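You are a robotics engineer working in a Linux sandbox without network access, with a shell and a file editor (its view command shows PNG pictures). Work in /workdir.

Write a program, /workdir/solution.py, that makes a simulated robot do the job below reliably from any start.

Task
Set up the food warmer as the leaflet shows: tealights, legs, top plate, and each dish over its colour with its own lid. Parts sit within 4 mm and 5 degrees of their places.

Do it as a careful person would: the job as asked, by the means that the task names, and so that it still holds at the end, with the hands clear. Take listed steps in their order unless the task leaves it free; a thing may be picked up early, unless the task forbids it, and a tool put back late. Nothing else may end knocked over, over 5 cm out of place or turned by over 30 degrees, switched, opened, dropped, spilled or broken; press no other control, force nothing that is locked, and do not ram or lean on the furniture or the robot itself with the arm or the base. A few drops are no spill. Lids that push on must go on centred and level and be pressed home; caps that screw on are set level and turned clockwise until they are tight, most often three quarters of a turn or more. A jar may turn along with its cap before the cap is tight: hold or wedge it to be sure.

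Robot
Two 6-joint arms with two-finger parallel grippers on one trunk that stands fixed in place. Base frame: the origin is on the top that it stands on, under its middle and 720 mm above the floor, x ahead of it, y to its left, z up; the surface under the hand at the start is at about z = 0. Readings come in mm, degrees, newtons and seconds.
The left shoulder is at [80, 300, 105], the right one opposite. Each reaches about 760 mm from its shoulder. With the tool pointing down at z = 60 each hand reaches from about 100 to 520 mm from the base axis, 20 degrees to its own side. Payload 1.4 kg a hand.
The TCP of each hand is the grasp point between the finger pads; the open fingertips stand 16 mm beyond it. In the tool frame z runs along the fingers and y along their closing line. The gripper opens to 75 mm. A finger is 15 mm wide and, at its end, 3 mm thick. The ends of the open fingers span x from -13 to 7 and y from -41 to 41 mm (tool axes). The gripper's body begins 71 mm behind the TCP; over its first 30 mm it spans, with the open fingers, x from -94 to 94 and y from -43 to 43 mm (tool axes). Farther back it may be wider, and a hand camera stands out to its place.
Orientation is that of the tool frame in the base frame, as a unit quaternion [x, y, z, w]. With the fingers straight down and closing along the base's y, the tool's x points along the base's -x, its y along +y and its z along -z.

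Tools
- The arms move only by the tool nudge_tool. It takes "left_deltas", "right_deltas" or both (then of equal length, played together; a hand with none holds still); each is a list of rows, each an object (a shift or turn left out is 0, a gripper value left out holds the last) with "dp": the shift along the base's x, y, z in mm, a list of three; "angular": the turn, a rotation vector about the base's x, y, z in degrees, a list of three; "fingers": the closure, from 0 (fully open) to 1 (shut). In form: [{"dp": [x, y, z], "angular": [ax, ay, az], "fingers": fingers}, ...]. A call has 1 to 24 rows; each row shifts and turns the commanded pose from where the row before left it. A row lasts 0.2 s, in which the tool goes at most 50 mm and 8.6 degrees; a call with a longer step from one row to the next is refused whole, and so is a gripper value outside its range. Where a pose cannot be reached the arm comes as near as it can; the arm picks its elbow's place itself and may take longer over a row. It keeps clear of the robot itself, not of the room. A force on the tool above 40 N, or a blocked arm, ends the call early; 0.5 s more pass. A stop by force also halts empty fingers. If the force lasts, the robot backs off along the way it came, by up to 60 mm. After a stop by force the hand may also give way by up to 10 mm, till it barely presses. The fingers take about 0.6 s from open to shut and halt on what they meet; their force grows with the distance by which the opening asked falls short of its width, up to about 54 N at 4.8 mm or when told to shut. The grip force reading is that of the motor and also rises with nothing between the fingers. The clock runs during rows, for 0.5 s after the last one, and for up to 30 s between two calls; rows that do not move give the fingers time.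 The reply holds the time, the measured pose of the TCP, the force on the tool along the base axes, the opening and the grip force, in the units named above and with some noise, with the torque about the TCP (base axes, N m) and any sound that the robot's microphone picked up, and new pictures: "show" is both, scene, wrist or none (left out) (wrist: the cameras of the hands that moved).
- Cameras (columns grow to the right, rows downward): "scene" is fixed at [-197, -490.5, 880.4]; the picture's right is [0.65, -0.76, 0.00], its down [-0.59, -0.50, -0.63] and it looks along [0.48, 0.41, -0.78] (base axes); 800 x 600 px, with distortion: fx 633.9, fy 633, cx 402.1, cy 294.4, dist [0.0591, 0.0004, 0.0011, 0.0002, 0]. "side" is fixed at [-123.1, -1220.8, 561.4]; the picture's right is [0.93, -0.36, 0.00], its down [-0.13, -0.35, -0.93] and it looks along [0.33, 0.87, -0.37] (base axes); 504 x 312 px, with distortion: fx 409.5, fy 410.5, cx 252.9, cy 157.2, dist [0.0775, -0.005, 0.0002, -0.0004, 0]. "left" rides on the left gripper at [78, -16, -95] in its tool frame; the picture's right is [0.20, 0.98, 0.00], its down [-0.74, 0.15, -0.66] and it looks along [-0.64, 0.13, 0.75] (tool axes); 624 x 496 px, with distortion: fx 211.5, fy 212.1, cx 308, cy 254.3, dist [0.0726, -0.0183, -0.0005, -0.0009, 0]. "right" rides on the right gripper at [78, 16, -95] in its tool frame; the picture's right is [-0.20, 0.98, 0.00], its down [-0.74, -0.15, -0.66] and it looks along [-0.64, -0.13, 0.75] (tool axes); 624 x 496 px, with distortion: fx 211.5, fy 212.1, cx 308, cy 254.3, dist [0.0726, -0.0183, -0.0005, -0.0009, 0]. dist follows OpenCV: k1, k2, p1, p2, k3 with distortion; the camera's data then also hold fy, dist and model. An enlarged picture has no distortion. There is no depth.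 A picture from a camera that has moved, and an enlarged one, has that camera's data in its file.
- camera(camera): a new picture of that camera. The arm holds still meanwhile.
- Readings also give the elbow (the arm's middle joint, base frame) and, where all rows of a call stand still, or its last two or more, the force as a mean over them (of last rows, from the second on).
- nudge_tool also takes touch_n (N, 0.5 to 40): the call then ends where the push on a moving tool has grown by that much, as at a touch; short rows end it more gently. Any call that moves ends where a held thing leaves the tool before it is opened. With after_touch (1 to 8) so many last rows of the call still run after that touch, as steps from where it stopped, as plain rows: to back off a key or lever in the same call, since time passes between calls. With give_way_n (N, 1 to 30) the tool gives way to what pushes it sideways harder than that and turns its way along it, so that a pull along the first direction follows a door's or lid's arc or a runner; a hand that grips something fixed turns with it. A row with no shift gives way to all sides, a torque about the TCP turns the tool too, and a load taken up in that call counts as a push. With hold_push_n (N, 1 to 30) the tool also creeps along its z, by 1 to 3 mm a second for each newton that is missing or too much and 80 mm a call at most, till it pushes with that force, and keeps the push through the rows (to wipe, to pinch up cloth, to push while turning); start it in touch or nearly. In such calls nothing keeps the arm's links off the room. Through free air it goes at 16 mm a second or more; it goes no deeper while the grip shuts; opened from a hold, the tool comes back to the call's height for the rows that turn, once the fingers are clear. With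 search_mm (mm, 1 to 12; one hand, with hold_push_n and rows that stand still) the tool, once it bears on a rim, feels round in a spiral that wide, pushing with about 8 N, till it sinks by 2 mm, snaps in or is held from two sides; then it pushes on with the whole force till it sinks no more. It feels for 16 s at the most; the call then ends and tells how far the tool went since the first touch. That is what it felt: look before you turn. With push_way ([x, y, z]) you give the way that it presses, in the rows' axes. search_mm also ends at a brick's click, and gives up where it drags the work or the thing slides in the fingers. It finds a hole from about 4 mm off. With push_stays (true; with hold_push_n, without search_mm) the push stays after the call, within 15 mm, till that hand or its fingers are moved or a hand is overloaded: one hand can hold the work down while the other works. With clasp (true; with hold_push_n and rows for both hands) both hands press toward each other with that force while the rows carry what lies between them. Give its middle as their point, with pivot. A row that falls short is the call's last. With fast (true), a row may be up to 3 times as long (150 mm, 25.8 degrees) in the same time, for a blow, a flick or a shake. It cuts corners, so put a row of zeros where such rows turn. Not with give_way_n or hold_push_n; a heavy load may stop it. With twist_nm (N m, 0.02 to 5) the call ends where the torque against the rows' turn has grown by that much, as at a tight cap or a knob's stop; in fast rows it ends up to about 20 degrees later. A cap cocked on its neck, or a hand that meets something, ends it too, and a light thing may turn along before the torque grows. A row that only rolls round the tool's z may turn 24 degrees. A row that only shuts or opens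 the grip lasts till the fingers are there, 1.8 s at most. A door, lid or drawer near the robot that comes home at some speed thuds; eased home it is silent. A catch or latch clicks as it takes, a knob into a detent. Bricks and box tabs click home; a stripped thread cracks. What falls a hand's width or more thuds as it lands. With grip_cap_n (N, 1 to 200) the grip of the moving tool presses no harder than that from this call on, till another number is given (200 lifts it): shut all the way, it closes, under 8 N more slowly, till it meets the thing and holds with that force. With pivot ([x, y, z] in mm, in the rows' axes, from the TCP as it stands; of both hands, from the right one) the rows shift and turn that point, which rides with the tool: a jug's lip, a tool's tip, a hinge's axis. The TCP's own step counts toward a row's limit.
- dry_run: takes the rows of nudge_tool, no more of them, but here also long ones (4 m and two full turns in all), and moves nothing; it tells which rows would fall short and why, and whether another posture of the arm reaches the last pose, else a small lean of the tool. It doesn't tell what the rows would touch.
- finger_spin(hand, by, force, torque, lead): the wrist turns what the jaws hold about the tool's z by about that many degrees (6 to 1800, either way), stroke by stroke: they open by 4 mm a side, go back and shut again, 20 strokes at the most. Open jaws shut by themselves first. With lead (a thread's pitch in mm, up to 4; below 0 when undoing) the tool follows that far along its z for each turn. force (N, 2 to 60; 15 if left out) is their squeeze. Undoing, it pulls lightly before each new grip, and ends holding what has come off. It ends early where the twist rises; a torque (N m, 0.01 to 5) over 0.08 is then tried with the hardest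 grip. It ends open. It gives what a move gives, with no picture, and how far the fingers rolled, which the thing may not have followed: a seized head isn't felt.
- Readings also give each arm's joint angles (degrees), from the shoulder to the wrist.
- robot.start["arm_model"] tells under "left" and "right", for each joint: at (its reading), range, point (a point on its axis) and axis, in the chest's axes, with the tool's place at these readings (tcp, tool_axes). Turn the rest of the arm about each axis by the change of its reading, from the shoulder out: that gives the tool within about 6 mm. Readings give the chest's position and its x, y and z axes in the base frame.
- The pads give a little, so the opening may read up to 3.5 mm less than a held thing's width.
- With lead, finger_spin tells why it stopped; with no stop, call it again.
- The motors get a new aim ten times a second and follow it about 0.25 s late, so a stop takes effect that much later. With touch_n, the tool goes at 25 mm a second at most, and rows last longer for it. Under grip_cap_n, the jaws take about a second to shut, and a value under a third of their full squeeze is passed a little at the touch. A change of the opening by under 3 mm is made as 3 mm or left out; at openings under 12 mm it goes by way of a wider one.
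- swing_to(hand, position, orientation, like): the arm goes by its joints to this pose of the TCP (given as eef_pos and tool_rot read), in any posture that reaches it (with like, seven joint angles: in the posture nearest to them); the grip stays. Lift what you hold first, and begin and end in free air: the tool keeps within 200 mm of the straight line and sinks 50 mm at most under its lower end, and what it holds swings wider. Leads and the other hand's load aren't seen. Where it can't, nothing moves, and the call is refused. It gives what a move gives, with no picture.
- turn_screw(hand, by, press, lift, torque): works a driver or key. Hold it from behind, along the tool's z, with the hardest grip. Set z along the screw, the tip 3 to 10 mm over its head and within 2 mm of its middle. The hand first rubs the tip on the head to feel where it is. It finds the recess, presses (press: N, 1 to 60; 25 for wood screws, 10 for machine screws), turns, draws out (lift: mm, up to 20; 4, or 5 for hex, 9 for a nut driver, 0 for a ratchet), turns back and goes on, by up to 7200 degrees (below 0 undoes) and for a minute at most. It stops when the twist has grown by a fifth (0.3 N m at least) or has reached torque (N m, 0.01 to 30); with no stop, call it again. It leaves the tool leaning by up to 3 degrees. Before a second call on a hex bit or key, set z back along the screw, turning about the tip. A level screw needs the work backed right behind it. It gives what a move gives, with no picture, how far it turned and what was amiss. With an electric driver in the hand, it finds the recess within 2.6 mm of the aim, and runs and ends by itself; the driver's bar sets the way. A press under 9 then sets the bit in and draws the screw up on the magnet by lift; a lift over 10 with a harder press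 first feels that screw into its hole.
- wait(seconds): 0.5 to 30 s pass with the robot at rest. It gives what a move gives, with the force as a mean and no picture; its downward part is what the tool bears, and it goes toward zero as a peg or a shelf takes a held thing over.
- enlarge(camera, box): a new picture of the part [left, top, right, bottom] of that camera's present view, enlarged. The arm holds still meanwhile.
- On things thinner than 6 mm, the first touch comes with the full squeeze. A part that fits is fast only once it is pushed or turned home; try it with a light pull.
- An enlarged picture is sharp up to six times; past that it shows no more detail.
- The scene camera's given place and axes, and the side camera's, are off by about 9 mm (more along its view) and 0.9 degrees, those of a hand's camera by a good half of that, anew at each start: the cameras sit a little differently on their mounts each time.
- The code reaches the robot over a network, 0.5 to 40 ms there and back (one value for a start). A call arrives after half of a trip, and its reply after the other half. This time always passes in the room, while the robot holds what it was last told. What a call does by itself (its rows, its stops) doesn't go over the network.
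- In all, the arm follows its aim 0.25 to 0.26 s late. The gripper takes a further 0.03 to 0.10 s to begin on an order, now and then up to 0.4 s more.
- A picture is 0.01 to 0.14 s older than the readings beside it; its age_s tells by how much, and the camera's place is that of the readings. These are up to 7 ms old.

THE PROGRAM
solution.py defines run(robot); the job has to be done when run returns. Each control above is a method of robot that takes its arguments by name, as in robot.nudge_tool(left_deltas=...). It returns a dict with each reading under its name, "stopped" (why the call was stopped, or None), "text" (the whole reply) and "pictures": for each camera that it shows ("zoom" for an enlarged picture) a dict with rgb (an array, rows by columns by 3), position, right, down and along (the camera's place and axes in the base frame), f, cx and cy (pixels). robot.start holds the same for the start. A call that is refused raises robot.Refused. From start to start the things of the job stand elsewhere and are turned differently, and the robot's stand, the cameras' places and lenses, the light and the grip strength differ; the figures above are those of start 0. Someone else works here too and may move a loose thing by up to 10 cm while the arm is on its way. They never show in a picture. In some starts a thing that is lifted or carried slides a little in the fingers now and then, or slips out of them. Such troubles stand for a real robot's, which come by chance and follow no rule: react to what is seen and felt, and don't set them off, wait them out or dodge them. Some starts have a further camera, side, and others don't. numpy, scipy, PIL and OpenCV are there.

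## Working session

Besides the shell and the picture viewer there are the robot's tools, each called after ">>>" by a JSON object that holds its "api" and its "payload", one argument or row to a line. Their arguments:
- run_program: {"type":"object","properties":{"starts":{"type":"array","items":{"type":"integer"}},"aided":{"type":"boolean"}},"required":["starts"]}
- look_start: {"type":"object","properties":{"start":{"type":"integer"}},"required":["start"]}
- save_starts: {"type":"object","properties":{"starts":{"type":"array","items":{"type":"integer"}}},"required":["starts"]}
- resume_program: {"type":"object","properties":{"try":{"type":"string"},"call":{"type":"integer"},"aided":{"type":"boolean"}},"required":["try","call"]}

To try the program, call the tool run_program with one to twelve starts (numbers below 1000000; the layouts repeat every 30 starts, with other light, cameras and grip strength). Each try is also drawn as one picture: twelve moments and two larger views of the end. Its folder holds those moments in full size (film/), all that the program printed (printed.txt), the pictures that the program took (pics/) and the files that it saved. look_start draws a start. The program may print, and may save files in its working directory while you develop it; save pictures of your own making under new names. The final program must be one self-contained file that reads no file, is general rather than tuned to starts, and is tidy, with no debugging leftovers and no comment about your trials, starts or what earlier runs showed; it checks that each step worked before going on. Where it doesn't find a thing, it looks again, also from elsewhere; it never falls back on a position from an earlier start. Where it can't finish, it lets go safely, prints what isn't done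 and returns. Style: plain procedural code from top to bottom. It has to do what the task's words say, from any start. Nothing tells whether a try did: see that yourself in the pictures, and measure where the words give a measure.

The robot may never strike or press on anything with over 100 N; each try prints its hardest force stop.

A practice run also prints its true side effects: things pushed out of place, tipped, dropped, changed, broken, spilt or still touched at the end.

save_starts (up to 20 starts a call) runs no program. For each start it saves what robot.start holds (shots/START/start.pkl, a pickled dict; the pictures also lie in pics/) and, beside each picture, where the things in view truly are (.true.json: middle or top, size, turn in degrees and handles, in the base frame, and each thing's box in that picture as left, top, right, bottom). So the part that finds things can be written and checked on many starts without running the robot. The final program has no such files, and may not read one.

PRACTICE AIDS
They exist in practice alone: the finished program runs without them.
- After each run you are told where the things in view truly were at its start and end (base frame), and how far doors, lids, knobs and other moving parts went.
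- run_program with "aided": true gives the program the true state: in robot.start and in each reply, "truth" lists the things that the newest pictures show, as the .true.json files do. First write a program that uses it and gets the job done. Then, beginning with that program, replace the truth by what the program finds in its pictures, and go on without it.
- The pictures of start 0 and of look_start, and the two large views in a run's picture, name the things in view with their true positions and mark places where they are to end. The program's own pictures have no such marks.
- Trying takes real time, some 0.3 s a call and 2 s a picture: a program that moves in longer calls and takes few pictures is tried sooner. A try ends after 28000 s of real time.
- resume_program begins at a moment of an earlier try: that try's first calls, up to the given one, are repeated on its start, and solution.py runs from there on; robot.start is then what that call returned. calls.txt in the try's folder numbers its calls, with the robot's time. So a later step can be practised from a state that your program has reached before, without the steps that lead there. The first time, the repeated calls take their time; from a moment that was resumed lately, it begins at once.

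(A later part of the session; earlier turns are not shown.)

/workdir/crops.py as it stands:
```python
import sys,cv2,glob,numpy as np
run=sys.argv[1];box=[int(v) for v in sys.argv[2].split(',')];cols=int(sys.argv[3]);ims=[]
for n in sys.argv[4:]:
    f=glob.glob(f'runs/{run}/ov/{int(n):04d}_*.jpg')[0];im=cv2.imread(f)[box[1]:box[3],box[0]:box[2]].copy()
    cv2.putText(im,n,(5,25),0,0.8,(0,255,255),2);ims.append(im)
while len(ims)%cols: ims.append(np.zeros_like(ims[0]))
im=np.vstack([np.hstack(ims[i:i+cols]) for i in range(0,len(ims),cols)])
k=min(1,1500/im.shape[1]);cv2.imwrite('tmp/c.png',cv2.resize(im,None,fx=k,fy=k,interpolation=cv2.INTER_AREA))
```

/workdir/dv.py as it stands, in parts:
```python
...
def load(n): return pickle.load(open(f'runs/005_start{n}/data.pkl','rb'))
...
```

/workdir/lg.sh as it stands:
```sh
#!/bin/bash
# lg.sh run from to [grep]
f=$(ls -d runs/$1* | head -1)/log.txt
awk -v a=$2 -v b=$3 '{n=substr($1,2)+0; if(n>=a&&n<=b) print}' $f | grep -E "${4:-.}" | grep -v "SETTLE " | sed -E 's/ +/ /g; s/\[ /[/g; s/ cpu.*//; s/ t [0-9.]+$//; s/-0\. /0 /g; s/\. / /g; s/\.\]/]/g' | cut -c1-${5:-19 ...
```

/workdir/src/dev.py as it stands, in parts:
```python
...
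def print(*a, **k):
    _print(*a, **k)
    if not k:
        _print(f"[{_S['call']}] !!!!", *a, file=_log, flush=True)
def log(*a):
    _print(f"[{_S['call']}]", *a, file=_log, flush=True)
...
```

```bash
cd /workdir && ./lg.sh 017_start14 192 218 . 170 | grep -v locate; ./lg.sh 017_start14 224 250 "PICK|look|seated|LET|PUT" 170;  ./lg.sh 017_start14 541 547 . 170 | grep -v locate
```

```text
[192] .l n3 cmd [0 0 0 0 0 0] got [-1.2 -0.4 -2.1 0 0.2 0.2] at [369.4 327.1 27.7] F [-0.9 -0.1 0.2] op 37.1 g 9.5
[193] .l n5 cmd [-1.3 -0.4 18 0 0.2 0.2] got [-1.8 -0.3 15.7 -0.1 0.4 -0.1] at [367.6 326.8 43.4] F [0 -1.1 -0.9] op 37.1 g 9.3
[194] refit tealight 1 slack 0.7/1.1 support 0.83 change [-1.4 0.8 0 0.3 0.4 0 ]
[194] look tealight 1 [357.8 325 23.3] yaw 90.1 tilt 0.8 change [-1.1 0.4 -0.5 0.2 0.3 0 ] TRUE [368.0, 325.0] foot 23.0 yaw -90.0 tilt 0
[194] PUT_DOWN tealight 1 seat [230.2 -93.3 22 ] yaw -0.0 tilt 0.0
[195] .l n24 cmd [3.5 -249.4 23.5 4.2 -5 -87.3] got [3.3 -248.3 26.5 4.9 -6.2 -86.7] at [370.9 78.5 69.9] F [-3.9 3.2 -1.7] op 37.1 g 9.8
[196] .l n19 cmd [-138 -185.1 -11 -0.2 -5.9 -68.2] got [-136.5 -185.4 -10.1 -0.1 -6.4 -68.2] at [234.4 -106.9 59.8] F [-0.1 -0.6 0.2] op 37.1 g 9.9
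[197] .l n2 cmd [0.4 -0.5 0 0.4 0.2 -0.5] got [0.2 0.7 -0.3 0.3 0.4 -0.3] at [234.6 -106.2 59.5] F [-1 1.4 -1.2] op 37.1 g 10.2
[198] refit tealight 1 slack 0.7/1.1 support 0.91 change [-0.7 -0.7 0.1 -1.3 -0.1 -0.1]
[198] look base [230.2 -192 8 ] yaw -0.0 tilt 0.0 change [0.1 -0.7 0 0 0 0 ] TRUE [241.0, -190.0] foot 8.0 yaw -90.0 tilt 0
[198] look tealight 1 [230.9 -93.6 34.7] yaw -65.9 tilt 11.2 change [-0.4 1.8 -4.1 -0.2 0 -0.2] TRUE [240.0, -90.0] foot 31.0 yaw 114.0 tilt 10
[199] .l n2 cmd [0.5 -2.5 2.1 0.2 0 0.1] got [0.8 -3.4 2 0.6 0 -0.1] at [235.4 -109.6 61.5] F [0.2 1.1 -0.6] op 37.1 g 10.2
[199] settled [-0.1 -0.3 0.3 -0.3 -0.1 0 ]
[200] refit tealight 1 slack 0.7/1.1 support 0.91 change [0.1 0.1 -0.1 -0.3 0.1 0 ]
[200] look base [230.1 -191.3 8 ] yaw -0.0 tilt 0.1 change [-0.1 0.7 0 0 0 0 ] TRUE [241.0, -190.0] foot 8.0 yaw -90.0 tilt 0
[200] look tealight 1 [232.1 -96.8 36.6] yaw -66.0 tilt 11.0 change [0.3 0.1 -0.2 -0.3 -0.1 0 ] TRUE [242.0, -93.0] foot 33.0 yaw 114.0 tilt 9
[201] .l n2 cmd [-0.5 0.2 -3.4 0 -0.1 0 ] got [0.2 0.3 -3.6 0.2 0 0 ] at [235.6 -109.3 57.9] F [-1.7 5.2 -0.8] op 37.1 g 9.8
[202] .l n2 cmd [-0.7 -0.2 0 0 0 0 ] got [-1.2 -0.1 -0.4 0 0 0 ] at [234.4 -109.4 57.5] F [-0.3 1.6 -0.9] op 37.1 g 9.1
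[202] settled [0.4 0 0.6 -0.2 -0.1 0 ]
[203] .l n2 cmd [0.3 0 -2 0 0 0 ] got [0.1 -1 -1 -0.2 -0.1 0 ] at [234.5 -110.4 56.5] F [0.3 -0.6 -0.2] op 37.1 g 9.6
[204] .l n2 cmd [0.2 0.7 -2 0 0 0 ] got [-0.5 1.7 -3.4 0.2 0.1 0 ] at [234 -108.7 53.1] F [1.1 -1.7 0.8] op 37.1 g 9.7
[205] .l n2 cmd [0.6 -0.5 -2 0 0 0 ] got [1.2 -1.4 -0.6 -0.4 -0.2 0 ] at [235.2 -110.1 52.5] F [0.5 0.1 0.4] op 37.1 g 9.8
[206] .l n2 cmd [-0.2 0.5 -1.8 0 0 0 ] got [-0.6 0 -1.4 0.2 0 0 ] at [234.6 -110.1 51.1] F [0.3 -0.5 1.7] op 37.1 g 9.5
[207] .l n2 cmd [-0.4 1.8 0 0 0 0 ] got [0.3 0.2 0.1 -0.3 -0.1 0 ] at [234.9 -109.9 51.2] F [1.4 -2.6 2 ] op 37.1 g 9.7
[208] .l n2 cmd [-0.6 1.7 0 0 0 0 ] got [0.2 0.5 0.3 -0.4 -0.1 0.1] at [235.1 -109.4 51.5] F [1.1 -1.4 1.4] op 37.1 g 9.9
[209] .l n2 cmd [-0.9 1.6 -0.1 0 0 0 ] got [-0.6 0.4 0.1 -0.1 -0.1 -0.2] at [234.5 -109 51.6] F [-0.2 -2.2 1.9] op 37.1 g 9.6
[210] .l n2 cmd [-0.6 1.7 -0.2 0 0 0 ] got [-0.7 1.8 -0.2 -0.2 0 0 ] at [233.8 -107.2 51.4] F [1.1 -2.4 1.4] op 37.1 g 10.1
[211] .l n2 cmd [-0.7 1.7 0 0 0 0 ] got [-0.3 0.8 0.3 -0.2 -0.1 0.1] at [233.5 -106.4 51.7] F [1.2 -2.7 1.3] op 37.1 g 9.4
[212] .l n2 cmd [-0.7 1.6 -0.2 0 0 0 ] got [-0.1 0.1 0 -0.2 -0.1 0 ] at [233.4 -106.3 51.7] F [1 -3.8 0.5] op 37.1 g 10.3
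[213] .l n2 cmd [-0.7 1.7 -0.1 0 0 0 ] got [-0.3 0.2 0.1 -0.5 -0.1 -0.1] at [233.1 -106.1 51.8] F [1.8 -3.7 0.9] op 37.1 g 10.0
[214] .l n2 cmd [-0.6 1.7 -0.1 0 0 0 ] got [0.2 0.2 0 -0.1 -0.2 0 ] at [233.3 -105.9 51.8] F [1.5 -2.4 0.9] op 37.1 g 9.5
[215] .l n2 cmd [-0.7 1.6 -0.1 0 0 0 ] got [0 0.2 0.2 -0.4 -0.1 0.1] at [233.3 -105.7 52 ] F [2.3 -4.2 1.1] op 37.1 g 9.8
[216] .l n2 cmd [-0.8 1.6 -0.1 0 0 0 ] got [-0.2 0.2 0 -0.2 -0.1 -0.1] at [233.1 -105.5 52 ] F [0.7 -3.3 0.1] op 37.1 g 9.6
[217] .l n2 cmd [-0.7 1.5 -0.1 0 0 0 ] got [-0.5 0 0.4 -0.5 -0.1 0 ] at [232.6 -105.5 52.4] F [2.7 -6.8 1.2] op 37.1 g 9.8
[218] .l n2 cmd [-0.3 1.4 -0.3 0 0 0 ] got [0.4 0.5 -0.2 -0.2 -0.1 0 ] at [233 -105 52.2] F [1.3 -3.3 0.6] op 37.1 g 9.3
[218] LET_GO tealight 1 [230.2 -93.2 26.7] yaw -66.0 tilt 14.6 left at [228.1 -88.1 45.6] lean 13 roll 1
[224] look tealight 1 [229.4 -91.2 25.2] yaw -66.0 tilt 0.5 change [-0.7 1.9 -1.5 12.9 5.9 0 ] TRUE [242.0, -93.0] foot 22.0 yaw 114.0 tilt 0
[224] seated? tealight 1 False [2.5 3.2 0.5]
[224] PICK tealight 1 right at [229.4 -91.2 46.7] lean 0 roll 3
[231] look tealight 1 [230 -94.4 24.4] yaw -66.0 tilt 0.7 change [0.6 -3.2 -0.8 1 0.6 0 ] TRUE [242.0, -93.0] foot 22.0 yaw 114.0 tilt 0
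[231] seated? tealight 1 True [1.2 2.4 0.7]
[231] seated? tealight 1 True [1.2 2.4 0.7]
[231] PICK leg 1 left at [430.8 214.7 58 ] lean 0 roll -77
[238] look leg 1 [430.8 215.1 8 ] yaw -90.4 tilt 0.0 change [0 0.4 0 0 0 -0.2] TRUE [441.0, 215.0] foot 8.0 yaw 0.0 tilt 0
[244] look leg 1 [431.2 215.1 22.6] yaw -90.7 tilt 0.5 change [0.8 -0.5 -0.4 0.1 -0.1 -0.2] TRUE [441.0, 215.0] foot 23.0 yaw -1.0 tilt 0
[244] PUT_DOWN leg 1 spot [210 60 8] yaw 90.0 tilt 0.0
[248] look leg 1 [210.3 60.9 17.9] yaw -89.8 tilt 0.2 change [0.2 1.5 -1.8 0.3 -0.3 0.1] TRUE [221.0, 61.0] foot 17.0 yaw 0.0 tilt 0
[541] .r n2 cmd [0.1 -0.5 2.8 0 0 0 ] got [-0.1 -1.1 0.8 -0.2 0 0.1] at [173.8 86.6 66.9] F [0.1 0.3 0.1] op 27.5 g 0.0
[541] settled [0.2 0.6 2 0.4 -0.1 -0.2]
[542] .r n3 cmd [0.2 0.7 -9.9 0.4 -0.1 -0.2] got [-0.1 0.8 -9.5 0.5 -0.4 -0.5] at [173.7 87.4 57.4] F [0.8 1.8 -0.3] op 27.5 g 0.1
[542] settled [0.3 -0.1 -0.4 -0.1 0.3 0.2]
[543] .r n3 cmd [0 0 0 0 0 0] got [-0.1 0.4 1.9 -0.2 0 -0.2] at [173.6 87.8 59.3] F [0.5 -0.8 0.1] op 12.8 g 29.4
[544] .r n5 cmd [-0.1 0.3 21.9 -0.2 0 -0.2] got [0 1 20.1 0 0 -0.1] at [173.6 88.8 79.4] F [0.6 -1.9 -1.7] op 12.8 g 29.4
[545] refit green dish slack 1.3/1.6 support 0.88 change [1 3.7 0.6 -0.3 0 3 ]
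[545] look green dish [209.8 66.1 28.5] yaw 74.6 tilt 0.3 change [0.8 4.2 0.4 -0.3 0 2.9] TRUE [219.0, 67.0] foot 27.0 yaw -132.0 tilt 1
[545] PUT_DOWN green dish seat [229.9 -290 67 ] yaw -0.1 tilt 0.0
[546] .r n24 cmd [111.4 -190.6 105.8 12 6.2 -59 ] got [0.3 0.6 101.1 11.6 -3.3 -0.1] at [173.9 89.4 180.5] F [-0.2 -0.1 0.2] op 0.0 g 0.1
[546] STOP/TEXT stopped in row 4 (right hand): the held thing left the tool; the commanded pose is now the measured one ['stopped in row 4 (right hand): the held thing le
[547] wait 26.9 0.0 []
[547] !!!! Setback: the green dish slipped out of the right hand.
[547] MOVE_ON green dish
[547] SEARCH ['green dish']
```

```bash
cd /workdir && ./lg.sh 017_start17 346 352 . 220 | grep -v " \.[lr] "; ./lg.sh 017_start17 453 468 . 150 | grep -v locate | head -40; ./lg.sh 017_start17 714 720 . 150 | grep -v locate; python3 crops.py 017_start17 0,0,1248,992 2 351 352
```

```text
[352] locate cam change [-0.2 -0.2 -0.1 0.1 -0.1 0 ] [-0.1 0 0 -0.1 -0.1 -0.1] board:160/1.00 base:95/0.98 reddish:30/0.93 yellowdish:53/0.95 redlid:46/0.87 yellowlid:25/0.97 greenlid:47/0.98 leg2:5/0.19 tealight2:3/0.60
[352] refit leg 2 slack 0.1/8.0 support 0.00 change [0 0 0 0 0 0]
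[352] refit plate slack 0.7/1.0 support 0.62 change [0 0 -0.5 0.1 -0.2 0 ]
[352] refit plate slack 2.5/3.0 support 0.62 change [0 0 -0.6 0.1 -0.3 0 ]
[352] refit plate slack 8.0/8.0 support 0.62 change [0 0 -0.6 0.1 -0.3 0 ]
[352] look leg 1 [254.2 -29.7 21.9] yaw 179.9 tilt 0.0 change [0 0 0 0 0 0] TRUE [241.0, -32.0] foot 22.0 yaw -91.0 tilt 0
[352] look leg 2 [256.4 -346 21.9] yaw -179.2 tilt 0.0 change [-0.4 -0.2 0 0 0 0 ] TRUE [241.0, -348.0] foot 22.0 yaw -90.0 tilt 0
[352] look plate [255.7 -187.2 119 ] yaw 0.3 tilt 0.7 change [0 -0.2 -0.6 0.1 -0.2 0 ] TRUE [243.0, -190.0] foot 117.0 yaw -90.0 tilt 0
[352] !!!! Setback: the leg 2 isn't where it was.
[352] PUT_DOWN plate spot [419.6 -185.8 20 ] yaw 0.6 tilt 0.0
[453] refit plate slack 0.7/1.0 support 0.61 change [-1.1 -0.1 0.5 0 -0.7 0 ]
[453] refit plate slack 2.5/3.0 support 0.64 change [-1.3 -0.1 0.8 0 -0.5 0 ]
[453] refit plate slack 8.0/8.0 support 0.63 change [-1.3 -0.1 0.8 0 -0.5 0 ]
[453] look leg 1 [254.3 -29.6 21.9] yaw 179.9 tilt 0.0 change [0.2 -0.1 0 0 0 0 ] TRUE [241.0, -32.0] foot 22.0 yaw -91.0 tilt 0
[453] look leg 2 [256.1 -346.1 21.9] yaw -179.2 tilt 0.0 change [-0.3 -0.1 0 0 0 0 ] TRUE [241.0, -348.0] foot 22.0 yaw -90.0 tilt 0
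[453] look plate [251.9 -187.7 120.5] yaw 0.6 tilt 0.4 change [-1.9 -0.4 0.5 0 -0.7 0.2] TRUE [239.0, -191.0] foot 119.0 yaw -90.0 tilt 0
[453] !!!! Setback: the leg 2 isn't where it was.
[453] PUT_DOWN plate spot [419.6 -185.8 20 ] yaw 0.6 tilt 0.0
[454] .l n12 cmd [166.7 0.1 -46.6 -0.2 0.8 0 ] got [164.3 0.3 -47.5 0 0.4 0.2] at [406.9 -13.5 106.8] F [-2.8 0.6 -2 ] op 7.6 g 50.9
[454] .r n12 cmd [166.9 -0.3 -46.8 -0.6 0.5 0 ] got [165.4 0.8 -48.9 -0.1 0.3 0.1] at [406.4 -359.1 106.1] F [-2.7 1.3 -2.3] op 7.6 g 51.2
[455] .l n7 cmd [3.3 -0.8 -42.5 -0.6 0 -0.2] got [4.3 -0.6 -42 -0.6 -0.1 0.1] at [411.2 -14.1 64.8] F [-4.8 2.6 -1.9] op 7.6 g 51.2
[455] .r n7 cmd [2.7 -1.1 -41.7 -0.4 0 -0.1] got [4.4 0 -39.4 -0.1 -0.5 0.1] at [410.8 -359.1 66.7] F [4.9 -0.5 0.3] op 7.6 g 51.6
[457] refit plate slack 0.7/1.0 support 0.79 change [1.2 -0.2 -0.2 0.1 0.7 -0.1]
[457] refit plate slack 2.5/3.0 support 0.79 change [1.3 -0.2 -0.2 0.1 0.7 -0.1]
[457] refit plate slack 8.0/8.0 support 0.79 change [1.3 -0.2 -0.2 0.1 0.7 -0.1]
[457] look plate [422.7 -185.7 31.3] yaw 0.5 tilt 0.5 change [1.6 -0.4 -0.1 0.1 0.8 -0.2] TRUE [408.0, -190.0] foot 29.0 yaw -90.0 tilt 1
[458] .l n2 cmd [-2.7 0.1 -2.3 0.2 -0.7 0.3] got [-1.5 0.8 -5.7 -0.1 -0.1 -0.1] at [409.7 -13.3 59.1] F [2 -0.9 -1.1] op 7.6 g 51.1
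[458] .r n2 cmd [-1.5 1 -1.7 0.5 -0.9 0.3] got [-1.5 0.6 -6.3 0.1 -0.1 -0.1] at [409.3 -358.5 60.4] F [2.4 1 -1.1] op 7.6 g 51.2
[459] .l n2 cmd [-2.2 -1 2.9 0 0 0 ] got [-1.8 -1.1 2.3 0 -0.1 -0.1] at [407.9 -14.4 61.4] F [0.4 0.2 -2.9] op 7.6 g 51.0
[459] .r n2 cmd [-1.6 -0.8 2.4 0 0 0 ] got [-1.4 -0.8 3 -0.1 -0.2 0 ] at [407.9 -359.3 63.4] F [1.8 0.2 -2.1] op 7.6 g 51.2
[459] settled [-0.4 0.1 0.6 0.3 -0.2 0.3] [-0.2 0 -0.7 0.2 -0.2 0.2]
[461] refit plate slack 0.7/1.0 support 0.81 change [-0.4 -0.3 0.5 -0.2 0.5 0 ]
[461] look plate [419.5 -186 28.4] yaw 0.6 tilt 0.8 change [-0.3 0 0.4 -0.2 0.5 0.1] TRUE [406.0, -189.0] foot 26.0 yaw -90.0 tilt 1
[462] .l n2 cmd [-0.1 -0.1 -3.2 0.4 -0.7 -0.1] got [-1.4 -0.2 -1.7 0.5 -0.6 0 ] at [406.5 -14.6 59.7] F [-1.7 1 -1.7] op 7.6 g 51.4
[462] .r n2 cmd [-0.5 0 -5.9 0.5 -0.7 -0.1] got [-0.9 -0.4 -5 0.6 -0.7 -0.1] at [407 -359.7 58.4] F [1.6 -0.2 -1.6] op 7.6 g 50.8
[463] .l n2 cmd [1.3 0.1 -1.5 0 0 0 ] got [0.7 0.8 0.2 0 0 0.1] at [407.2 -13.8 59.9] F [-0.9 1 -1.2] op 7.6 g 50.9
[463] .r n2 cmd [0.4 0.4 0 0 0 0 ] got [0.2 0.5 0 0 0 0.1] at [407.2 -359.2 58.4] F [0.4 0.1 -1.3] op 7.6 g 50.6
[464] .l n2 cmd [0.6 -0.7 -1.7 0 0 0 ] got [-0.2 -0.3 -0.1 0 0 -0.1] at [407 -14.1 59.8] F [-1.6 1.4 -1.8] op 7.6 g 51.3
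[464] .r n2 cmd [0.2 -0.1 0 0 0 0 ] got [0 0 0 0 0 0] at [407.2 -359.2 58.4] F [1.1 0.3 -1.7] op 7.6 g 51.1
[465] .l n2 cmd [0.8 -0.4 -1.6 0 0 0 ] got [0.4 0.1 -0.2 0.1 -0.1 0.1] at [407.4 -14 59.6] F [-1.1 0.9 -0.8] op 7.6 g 51.0
[465] .r n2 cmd [0.2 -0.1 0 0 0 0 ] got [0.1 -0.1 0 0 0 0 ] at [407.3 -359.3 58.4] F [0.9 -0.2 -1.4] op 7.6 g 50.4
[466] .l n4 cmd [-3.2 1.4 12.3 0.1 0 0.2] got [-2.1 1 6.2 0.1 0.3 0 ] at [405.3 -13 65.8] F [0.9 0.1 -1.4] op 7.6 g 50.9
[466] .r n4 cmd [-0.8 -0.1 6.9 0.1 0 0.2] got [-0.9 1.1 5 0.2 0.2 0 ] at [406.4 -358.2 63.4] F [0.8 0.6 -2.6] op 7.6 g 51.0
[466] !!!! Setback: something is in the hand's way.
[467] .l n2 cmd [0 -0.1 -4 0 0 0 ] got [0.3 0.2 -1.8 0 0 0 ] at [405.6 -12.8 64 ] F [0.9 -0.7 -0.4] op 7.6 g 50.4
[467] .r n2 cmd [0 0.1 -4 0 0 0 ] got [-0.1 -0.1 -1.4 0 0 0 ] at [406.3 -358.3 62 ] F [1.6 -0.6 -1.1] op 7.6 g 50.9
[468] .l n2 cmd [-0.2 -0.3 -3.6 0 0 0 ] got [-1 -0.9 -2.6 0 -0.2 -0.1] at [404.6 -13.7 61.4] F [1.1 -2.1 -1.2] op 7.6 g 51.0
[468] .r n2 cmd [0.1 0.2 -4 0 0 0 ] got [-0.2 0.1 -3.4 -0.1 -0.1 0 ] at [406.1 -358.2 58.6] F [0.7 0 -1.1] op 7.6 g 51.5
[714] refit plate slack 0.7/1.0 support 0.70 change [0.7 -0.3 -0.4 0.1 -0.5 -0.2]
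[714] refit plate slack 2.5/3.0 support 0.71 change [0.8 -0.2 -0.4 0.2 -0.9 -0.1]
[714] refit plate slack 8.0/8.0 support 0.72 change [0.9 -0.2 -0.4 0.3 -1.1 -0.1]
[714] look plate [418.3 -185.2 31 ] yaw 0.2 tilt 0.5 change [0.8 -0.3 -0.6 0.1 -0.5 -0.1] TRUE [404.0, -190.0] foot 30.0 yaw -90.0 tilt 1
[714] PUT_DOWN plate seat [254.9 -187.3 96.9] yaw 0.4 tilt 0.0
[715] .l n13 cmd [-165.4 1.4 85.7 0.8 0.5 0.1] got [-24.1 1.3 58.9 0 0.4 -0.2] at [383.2 -12.4 126.6] F [0.3 0.1 0.5] op 0.0 g 39.3
[715] .r n13 cmd [-165.4 0.7 87.2 0.6 0.5 0.1] got [-21.3 0.6 57.6 -0.8 0 -0.5] at [384.3 -359 122 ] F [-0.4 0.1 -1.9] op 7.6 g 51.3
[715] STOP/TEXT stopped in row 4 (left hand): the held thing left the tool; the commanded pose is now the measured one ['stopped in row 4 (left hand):
[716] wait 0.0 7.6 []
[716] !!!! Setback: the plate slipped out of the left hand.
[717] .r n2 cmd [0 0.2 -4 0 0 0 ] got [-0.4 -0.2 -4 0.1 0 -0.1] at [383.9 -359.2 118 ] F [1.2 -0.5 -1.3] op 7.6 g 51.4
[718] .r n2 cmd [0.3 0.3 -4 0 0 0 ] got [-0.6 0.7 -4.2 0.1 0.1 0.1] at [383.3 -358.5 113.8] F [1.1 0.3 -1.2] op 7.6 g 50.7
[719] .r n2 cmd [0.7 -0.2 -4 0 0 0 ] got [0.2 -0.5 -3.2 0 0 0 ] at [383.5 -359 110.6] F [-0.3 0.7 -1.1] op 7.6 g 51.6
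[720] .r n2 cmd [0.6 0.2 -4 0 0 0 ] got [0.1 0.1 -4.5 0 0.1 0 ] at [383.6 -358.9 106.1] F [-0.1 -0.2 0.6] op 7.6 g 51.6
```

View /workdir/tmp/c.png

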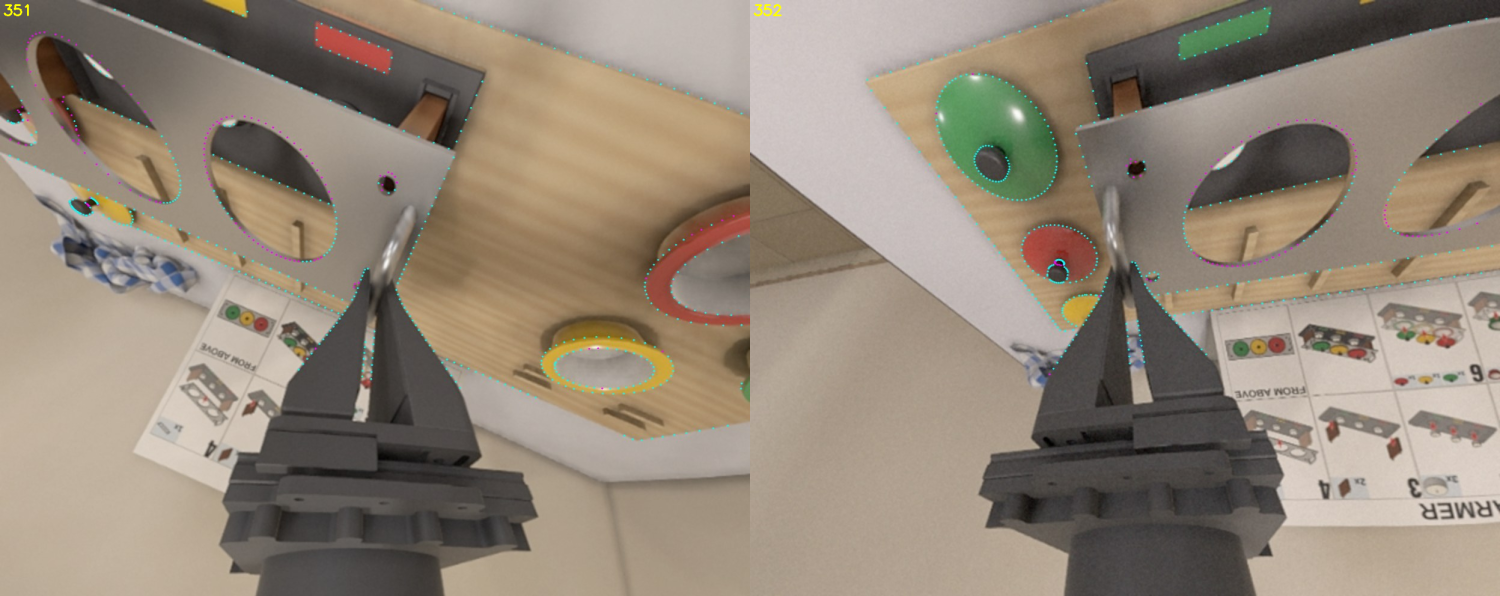

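```bash
cd /workdir && cat > sup.py <<'E'
"""Best support of the held / loose thing per look, from logs."""
import re,sys,glob,collections,numpy as np
S=collections.defaultdict(list)
for f in sum([sorted(glob.glob(f'runs/{p}/log.txt')) for p in sys.argv[1:]],[]):
    best={}
    for l in open(f):
        m=re.match(r'\[(\d+)\] +refit (.*?) slack (\S+)/(\S+) support (\S+)',l)
        if m and m.group(3)!='0.1':
            k=(int(m.group(1)),m.group(2));best[k]=max(best.get(k,0),float(m.group(5)))
    for (c,n),v in best.items():
        kind=[w for w in n.split() if w in('tealight','leg','plate','dish','lid')][0];S[kind].append((v,f.split('/')[1][-11:],c))
for k,v in S.items():
    v.sort();print(k,len(v),np.percentile([x[0] for x in v],[5,25,50,75]).round(2),[f'{a:.2f}@{r}:{c}' for a,r,c in v[:6]])
E
python3 sup.py '017*'; python3 -c "import mujoco" 2>&1 | tail -1; python3 crops.py 014_start0 0,0,1248,992 2 $(ls runs/014_start0/ov | awk -F_ '$1>341' | head -2 | cut -c1-4); python3 - <<'E'
import json,glob
f=glob.glob('/workdir/shots/0/pics/*left*.true.json')[0];d=json.load(open(f));print(json.dumps((d['things'] if isinstance(d,dict) else d)[0]))
E
```

```text
tealight 72 [0.63 0.86 0.94 1.  ] ['0.00@017_start14:61', '0.32@017_start14:34', '0.58@017_start14:132', '0.61@017_start17:33', '0.65@017_start16:114', '0.66@017_start15:109']
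leg 37 [0.2  0.65 0.74 0.82] ['0.11@017_start16:253', '0.19@017_start16:259', '0.20@017_start16:245', '0.52@017_start14:244', '0.60@017_start14:298', '0.60@017_start16:241']
plate 50 [0.62 0.64 0.78 0.82] ['0.62@017_start15:322', '0.62@017_start15:326', '0.62@017_start17:352', '0.62@017_start17:524', '0.62@017_start17:572', '0.62@017_start17:669']
dish 35 [0.79 0.82 0.85 0.92] ['0.77@017_start14:454', '0.78@017_start14:414', '0.80@017_start14:522', '0.80@017_start14:525', '0.80@017_start15:364', '0.81@017_start14:505']
lid 21 [0.72 0.81 0.85 0.89] ['0.67@017_start14:661', '0.72@017_start14:658', '0.73@017_start15:576', '0.80@017_start15:555', '0.81@017_start14:654', '0.81@017_start14:692']
{"name": "warmer leg", "centre": [441.0, 215.0, 53.0], "size": [14.0, 90.0, 89.0], "yaw": 0.0, "tilt": 0, "foot_top_z": [8.0, 97.0], "box": [123, 193, 267, 275]}
```

```bash
cd /workdir && ls && wc -l src/*.py && cat build.sh
```

```text
ba.pkl
build.sh
collect_body.py
core.py
crops.py
dv.py
fake.py
geo.py
jl.py
kin.py
lg.sh
lk.py
mounts.pkl
par.sh
pics
plan_test.py
plot.py
runs
shots
sid.py
solution.py
src
src_v1
start0
sup.py
sv.py
sv2.py
t1.py
t10.py
t11.py
t12.py
t13.py
t14.py
t2.py
t3.py
t4.py
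t5.py
t6.py
t7.py
t8.py
t9.py
tmp
vis.py
  249 src/1_models.py
  326 src/2_vision.py
  138 src/3_arms.py
  280 src/4_motion.py
  172 src/5_look.py
  348 src/6_job.py
  126 src/dev.py
 1639 total
#!/bin/bash
cd /workdir; cat src/[0-9]_*.py > solution.py; cp solution.py core.py
if [ "$1" = dev ]; then cat src/dev.py >> solution.py; fi
```

```bash
cd /workdir && cat src/1_models.py
```

```text
"""Sets up the food warmer: tealights, legs, top plate, dishes, lids.

The outlines of the known parts are fitted to the hand cameras' pictures. That tells where the parts are and
where the hands truly are, and the difference from the motors' readings is learnt on the way. Lengths are in mm,
angles in degrees, and a pose is a 4 x 4 matrix in the base frame.
"""
from itertools import product

import cv2
import numpy as np
from numpy.linalg import inv, norm
from scipy.linalg import block_diag
from scipy.spatial import Delaunay
from scipy.spatial.transform import Rotation

SIDES = ("left", "right")
COLOURS = ("red", "yellow", "green")


# ---------------------------------------------------------------------------------------------------- poses

def pose(position=(0, 0, 0), rotation=np.eye(3)):
    T = np.zeros(np.broadcast_shapes(np.shape(position)[:-1], np.shape(rotation)[:-2]) + (4, 4))
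    T[..., :3, :3], T[..., :3, 3], T[..., 3, 3] = rotation, position, 1
    return T


def turn(degrees):
    degrees = np.asarray(degrees, float)
    return Rotation.from_rotvec(degrees.reshape(-1, 3), degrees=True).as_matrix().reshape(degrees.shape + (3,))


def upright(x, y, z, yaw=0.0):
    return pose((x, y, z), turn((0, 0, yaw)))


def yaw_of(T):
    return np.degrees(np.arctan2(T[1, 0], T[0, 0]))


def levelled(T):
    return upright(*T[:3, 3], yaw_of(T))


def tilt_of(T):
    return np.degrees(np.arccos(np.clip(T[2, 2], -1, 1)))


def apply(T, points):
    if T.ndim > 2:
        return np.asarray(points, float) @ T[..., :3, :3].swapaxes(-1, -2) + T[..., None, :3, 3]
    return np.asarray(points, float) @ T[:3, :3].T + T[:3, 3]


def shifted(T, step):
    """T moved by step[:3] and turned about its own origin by step[3:], both in base axes."""
    step = np.asarray(step, float)
    return pose(T[..., :3, 3] + step[..., :3], turn(step[..., 3:]) @ T[..., :3, :3])


def raised(T, height):
    return pose(np.multiply.outer(height, (0, 0, 1))) @ T


def spun(angles):
    return pose(rotation=turn(np.multiply.outer(angles, (0, 0, 1))))


def gap(goal, T):
    """The step that takes T to goal."""
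    rotation = Rotation.from_matrix(goal[:3, :3] @ T[:3, :3].T)
    return np.r_[goal[:3, 3] - T[:3, 3], rotation.as_rotvec(degrees=True)]


# ---------------------------------------------------------------------------------------------------- meshes

# For each paint its usual colour, and how far its brightness and its two colour balances stray from that.
PAINTS = {
    "table": ((160, 146, 136), (0.25, 0.08, 0.10)), "wood": ((155, 119, 77), (0.22, 0.07, 0.11)),
    "black": ((47, 41, 37), (0.28, 0.12, 0.16)), "steel": ((127, 111, 92), (0.20, 0.07, 0.09)),
    "walnut": ((78, 46, 25), (0.22, 0.14, 0.22)), "brass": ((125, 84, 22), (0.25, 0.14, 0.35)),
    "wax": ((190, 170, 143), (0.17, 0.07, 0.11)), "glaze": ((132, 119, 102), (0.30, 0.10, 0.16)),
    "red": ((145, 47, 36), (0.28, 0.42, 0.20)), "yellow": ((180, 130, 30), (0.25, 0.12, 0.45)),
    "green": ((56, 95, 45), (0.28, 0.28, 0.25)), "finger": ((52, 47, 44), (0.28, 0.12, 0.16)),
    "foil": ((110, 88, 62), (1, 1, 1)), "unknown": ((128, 128, 128), (1, 1, 1)),
}
PAINT_ID = {name: i for i, name in enumerate(PAINTS)}
UNSURE = [PAINT_ID["foil"], PAINT_ID["unknown"]]
GLOSSY = [PAINT_ID["black"], PAINT_ID["walnut"], PAINT_ID["steel"]]


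def circle(radius, z, centre=(0, 0), n=36):
    angles = np.arange(n) * 2 * np.pi / n
    radius *= 1 + (np.pi / n) ** 2 / 3
    return np.c_[centre[0] + radius * np.cos(angles), centre[1] + radius * np.sin(angles), np.full(n, z)]


def rectangle(x0, x1, y0, y1, z):
    return np.array([(x0, y0, z), (x1, y0, z), (x1, y1, z), (x0, y1, z)], float)


def loft(rings, paints):
    """A skin over anticlockwise rings of points, listed from the bottom up, as points, faces and their paints."""
    n = len(rings[0])
    faces, face_paints = [], []
    for level in range(len(rings) - 1):
        for i in range(n):
            a, b = level * n + i, level * n + (i + 1) % n
            faces += [(a, b, b + n), (a, b + n, a + n)]
            face_paints += [PAINT_ID[paints if isinstance(paints, str) else paints[level]]] * 2
    return np.vstack(rings), np.array(faces), np.array(face_paints)


def lathe(profile, paints, centre=(0, 0), n=36):
    return loft([circle(radius, z, centre, n) for radius, z in profile], paints)


def solid(rings, paint):
    bottom, top = (np.tile(rings[i].mean(axis=0), (len(rings[i]), 1)) for i in (0, -1))
    return loft([bottom] + rings + [top], paint)


def box(x0, x1, y0, y1, z0, z1, paint):
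    return solid([rectangle(x0, x1, y0, y1, z) for z in (z0, z1)], paint)


def sheet(border, holes, paint):
    """A flat piece with round holes."""
    points = np.vstack([border] + holes)
    faces = Delaunay(points[:, :2]).simplices
    ring_of = np.concatenate([np.full(len(ring), i) for i, ring in enumerate([border] + holes)])[faces]
    faces = faces[(ring_of.min(axis=1) == 0) | (ring_of.min(axis=1) != ring_of.max(axis=1))]
    return points, faces, np.full(len(faces), PAINT_ID[paint])


def mesh(*pieces):
    """Joins pieces into one shape that knows its edges and the faces beside each."""
    offsets = np.cumsum([0] + [len(piece[0]) for piece in pieces])
    points, merged = np.unique(np.vstack([piece[0] for piece in pieces]).round(4) + 0.0, axis=0, return_inverse=True)
    faces = merged.ravel()[np.vstack([piece[1] + offset for piece, offset in zip(pieces, offsets)])]
    normals = np.cross(points[faces[:, 1]] - points[faces[:, 0]], points[faces[:, 2]] - points[faces[:, 0]])
    real = norm(normals, axis=1) > 1e-6
    beside = {}
    for i, face in enumerate(faces[real]):
        for k in range(3):
            beside.setdefault(tuple(sorted((face[k], face[k - 1]))), []).append(i)
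    middle = (points.min(axis=0) + points.max(axis=0)) / 2
    return {"points": points, "faces": faces[real], "normals": normals[real],
            "paints": np.concatenate([piece[2] for piece in pieces])[real],
            "edges": np.array(list(beside)), "beside": np.array([(pair[0], pair[-1]) for pair in beside.values()]),
            "middle": middle, "radius": norm(points - middle, axis=1).max()}


# ---------------------------------------------------------------------------------------------------- the kit
# A part's own frame has its origin under its middle. Board, base and plate are long along y, a leg along x.

BOARD_TOP = 8.0
BOARD_HALF = (165, 460)
BASE_TOP = 14.0
BAYS = (98, 0, -98)
SLOTS = (158, -158)
MARK_X = -50
LEG_HEIGHT = 75.0
PLATE_THICKNESS = 4.0
PLATE_RAILS = 12.0
HANDLES = (172, -172)
HANDLE_HEIGHT = 35.0
DISH_UNDER_RIM = 34.0
DISH_HEIGHT = 38.0
LID_SKIRT = 8.0
LEAFLET_LEAN = 24.0


def shape_of(kind, colour=None):
    """The mesh of a part. For the base, colour lists the marks of its bays."""
    if kind == "board":
        return mesh(box(-164.7, 164.7, -459.6, 459.6, -BOARD_TOP, 0, "wood"))
    if kind == "base":
        marks = [sheet(rectangle(MARK_X - 5, MARK_X + 5, y - 25, y + 25, BASE_TOP + 0.3), [], paint)
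                 for y, paint in zip(BAYS, colour or ())]
        slots = [box(-50, 50, y - 11.5, y + 11.5, BASE_TOP, 26, "black") for y in SLOTS]
        return mesh(box(-59.5, 59.5, -179.6, 179.6, 0, BASE_TOP, "black"), *marks, *slots)
    if kind == "plate":
        top = PLATE_THICKNESS + 0.2
        holes = [circle(39, top, (0, y)) for y in BAYS]
        holes += [circle(4.4, top, (x, y), 8) for x in (-36, 36) for y in SLOTS]
        handles = [box(x0, x1, y - 4.5, y + 4.5, z0, z1, "unknown") for y in HANDLES
                   for x0, x1, z0, z1 in ((-33, 33, 30, 40), (-33, -24, 4, 29), (24, 33, 4, 29))]
        return mesh(sheet(rectangle(-56, 56, -180, 180, top), holes, "steel"), *handles)
    if kind == "dish":
        profile = [(0, 0), (32.5, 0), (37.5, 34), (45.9, 34), (45.9, 38), (34.8, 38.3), (30, 3), (0, 3)]
        return mesh(lathe(profile, ["foil", "foil", colour, colour, colour, "glaze", "glaze"]))
    if kind == "lid":
        profile = [(0, 0), (32, 0), (33, 8), (41.8, 8), (41.8, 10.4), (24, 16), (5, 19), (5, 30), (10.5, 32.5),
                   (10.5, 39.5), (7, 42), (0, 42)]
        return mesh(lathe(profile, [colour] * 6 + ["foil"] + ["black"] * 4, n=32))
    if kind == "tealight":
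        return mesh(lathe([(0, 0), (19, 0), (18.5, 16.5), (0, 16.5)], ["foil", "foil", "wax"], n=24))
    pins = [lathe([(3.3, LEG_HEIGHT), (3.3, 87.5), (1.5, 89.6), (0, 89.6)], "brass", (x, 0), 8) for x in (-36, 36)]
    return mesh(box(-45, 45, -7, 7, 0, LEG_HEIGHT + 0.2, "walnut"), *pins)


# The room that a part takes, as upright blocks: x, y, half length, half width, rounding, bottom, top.
# The first block of the board, the base and the plate is a floor that the fingertips may come down to.
BLOCKS = {
    "board": [(0, 0, 2000, 2000, 0, -60, PLATE_RAILS)],
    "base": [(0, 0, 60, 180, 0, 0, BASE_TOP)] + [(0, y, 50, 12, 0, 0, 26) for y in SLOTS],
    "plate": [(0, 0, 56, 180, 0, 0, PLATE_THICKNESS)] + [(0, y, 33, 5, 0, 0, 40) for y in HANDLES],
    "dish": [(0, 0, 0, 0, 46, 0, DISH_HEIGHT)],
    "lid": [(0, 0, 0, 0, 42, 0, 17), (0, 0, 0, 0, 11, 0, 42)],
    "tealight": [(0, 0, 0, 0, 19, 0, 20)],
    "leg": [(0, 0, 45, 7, 0, 0, LEG_HEIGHT), (0, 0, 40, 6, 0, 0, 90)],
}
FLOORS = ("board", "base", "plate")
ROUND = ("dish", "lid", "tealight")

# Where a part's own paint should (weight > 0) and shouldn't show: weight, height, a rectangle (x, y, half length,
# half width) and the band of distances from that rectangle's border.
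TEMPLATES = {
    "board": [(1, 0, (0, 0, *BOARD_HALF), (-30, 0)), (-2.5, 0, (0, 0, *BOARD_HALF), (8, 90))],
    "base": [(1, 14, (0, 0, 60, 180), (-60, -3)), (-1, 14, (0, 0, 60, 180), (6, 22))],
    "plate": [(1, 4, (0, 0, 56, 180), (-15, -2)), (-0.55, 4, (0, 0, 56, 180), (3, 15))]
             + [(-0.15, 4, (0, y, 0, 0), (0, 35)) for y in BAYS],
    "dish": [(1, 38, (0, 0, 0, 0), (36, 45)), (-0.7, 38, (0, 0, 0, 0), (0, 31)), (-0.3, 38, (0, 0, 0, 0), (50, 58))],
    "lid": [(1, 12, (0, 0, 0, 0), (20, 40)), (-1, 12, (0, 0, 0, 0), (46, 54))],
    "tealight": [(1, 16, (0, 0, 0, 0), (0, 16)), (-1, 16, (0, 0, 0, 0), (22, 28))],
    "leg": [(1 / 3, z, (0, 0, 42, 4), (-5, 1)) for z in (20, 45, 72)] + [(-0.4, 95, (0, 0, 25, 4), (-5, 1))]
           + [(-0.3, 72, (x, 0, 0, 0), (0, 5)) for x in (-55, 55)],
}
OWN_PAINT = {"board": "wood", "base": "black", "plate": "steel", "tealight": "wax", "leg": "walnut"}

# A finger's cross sections in the tool frame: z, from x, to x, and from y, to y beyond its pad.
FINGER = [(-58, -45, 5.5, 3.6, 27.3), (-45, -42, 5.7, 2.8, 21.8), (-25, -40, 6, 1.6, 12.9),
          (-6, -24, 5, 0.1, 6.8), (10, -11.8, 6, 0, 3.7), (16, -5.2, 5.7, 0, 2.5)]
FINGERTIP = 16.0
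FULL_OPENING = 75.0


def gripper_shape(opening):
    fingers = [solid([rectangle(x0, x1, *sorted((way * (opening / 2 + y0), way * (opening / 2 + y1))), z)
                      for z, x0, x1, y0, y1 in FINGER], "finger") for way in (1, -1)]
    return mesh(*fingers, box(-100, 12, -68, 68, -150, -54, "unknown"))


def distance_to_rectangle(x, y, half_x, half_y):
    x, y = np.abs(x) - half_x, np.abs(y) - half_y
    return np.hypot(np.maximum(x, 0), np.maximum(y, 0)) + np.minimum(np.maximum(x, y), 0)
```

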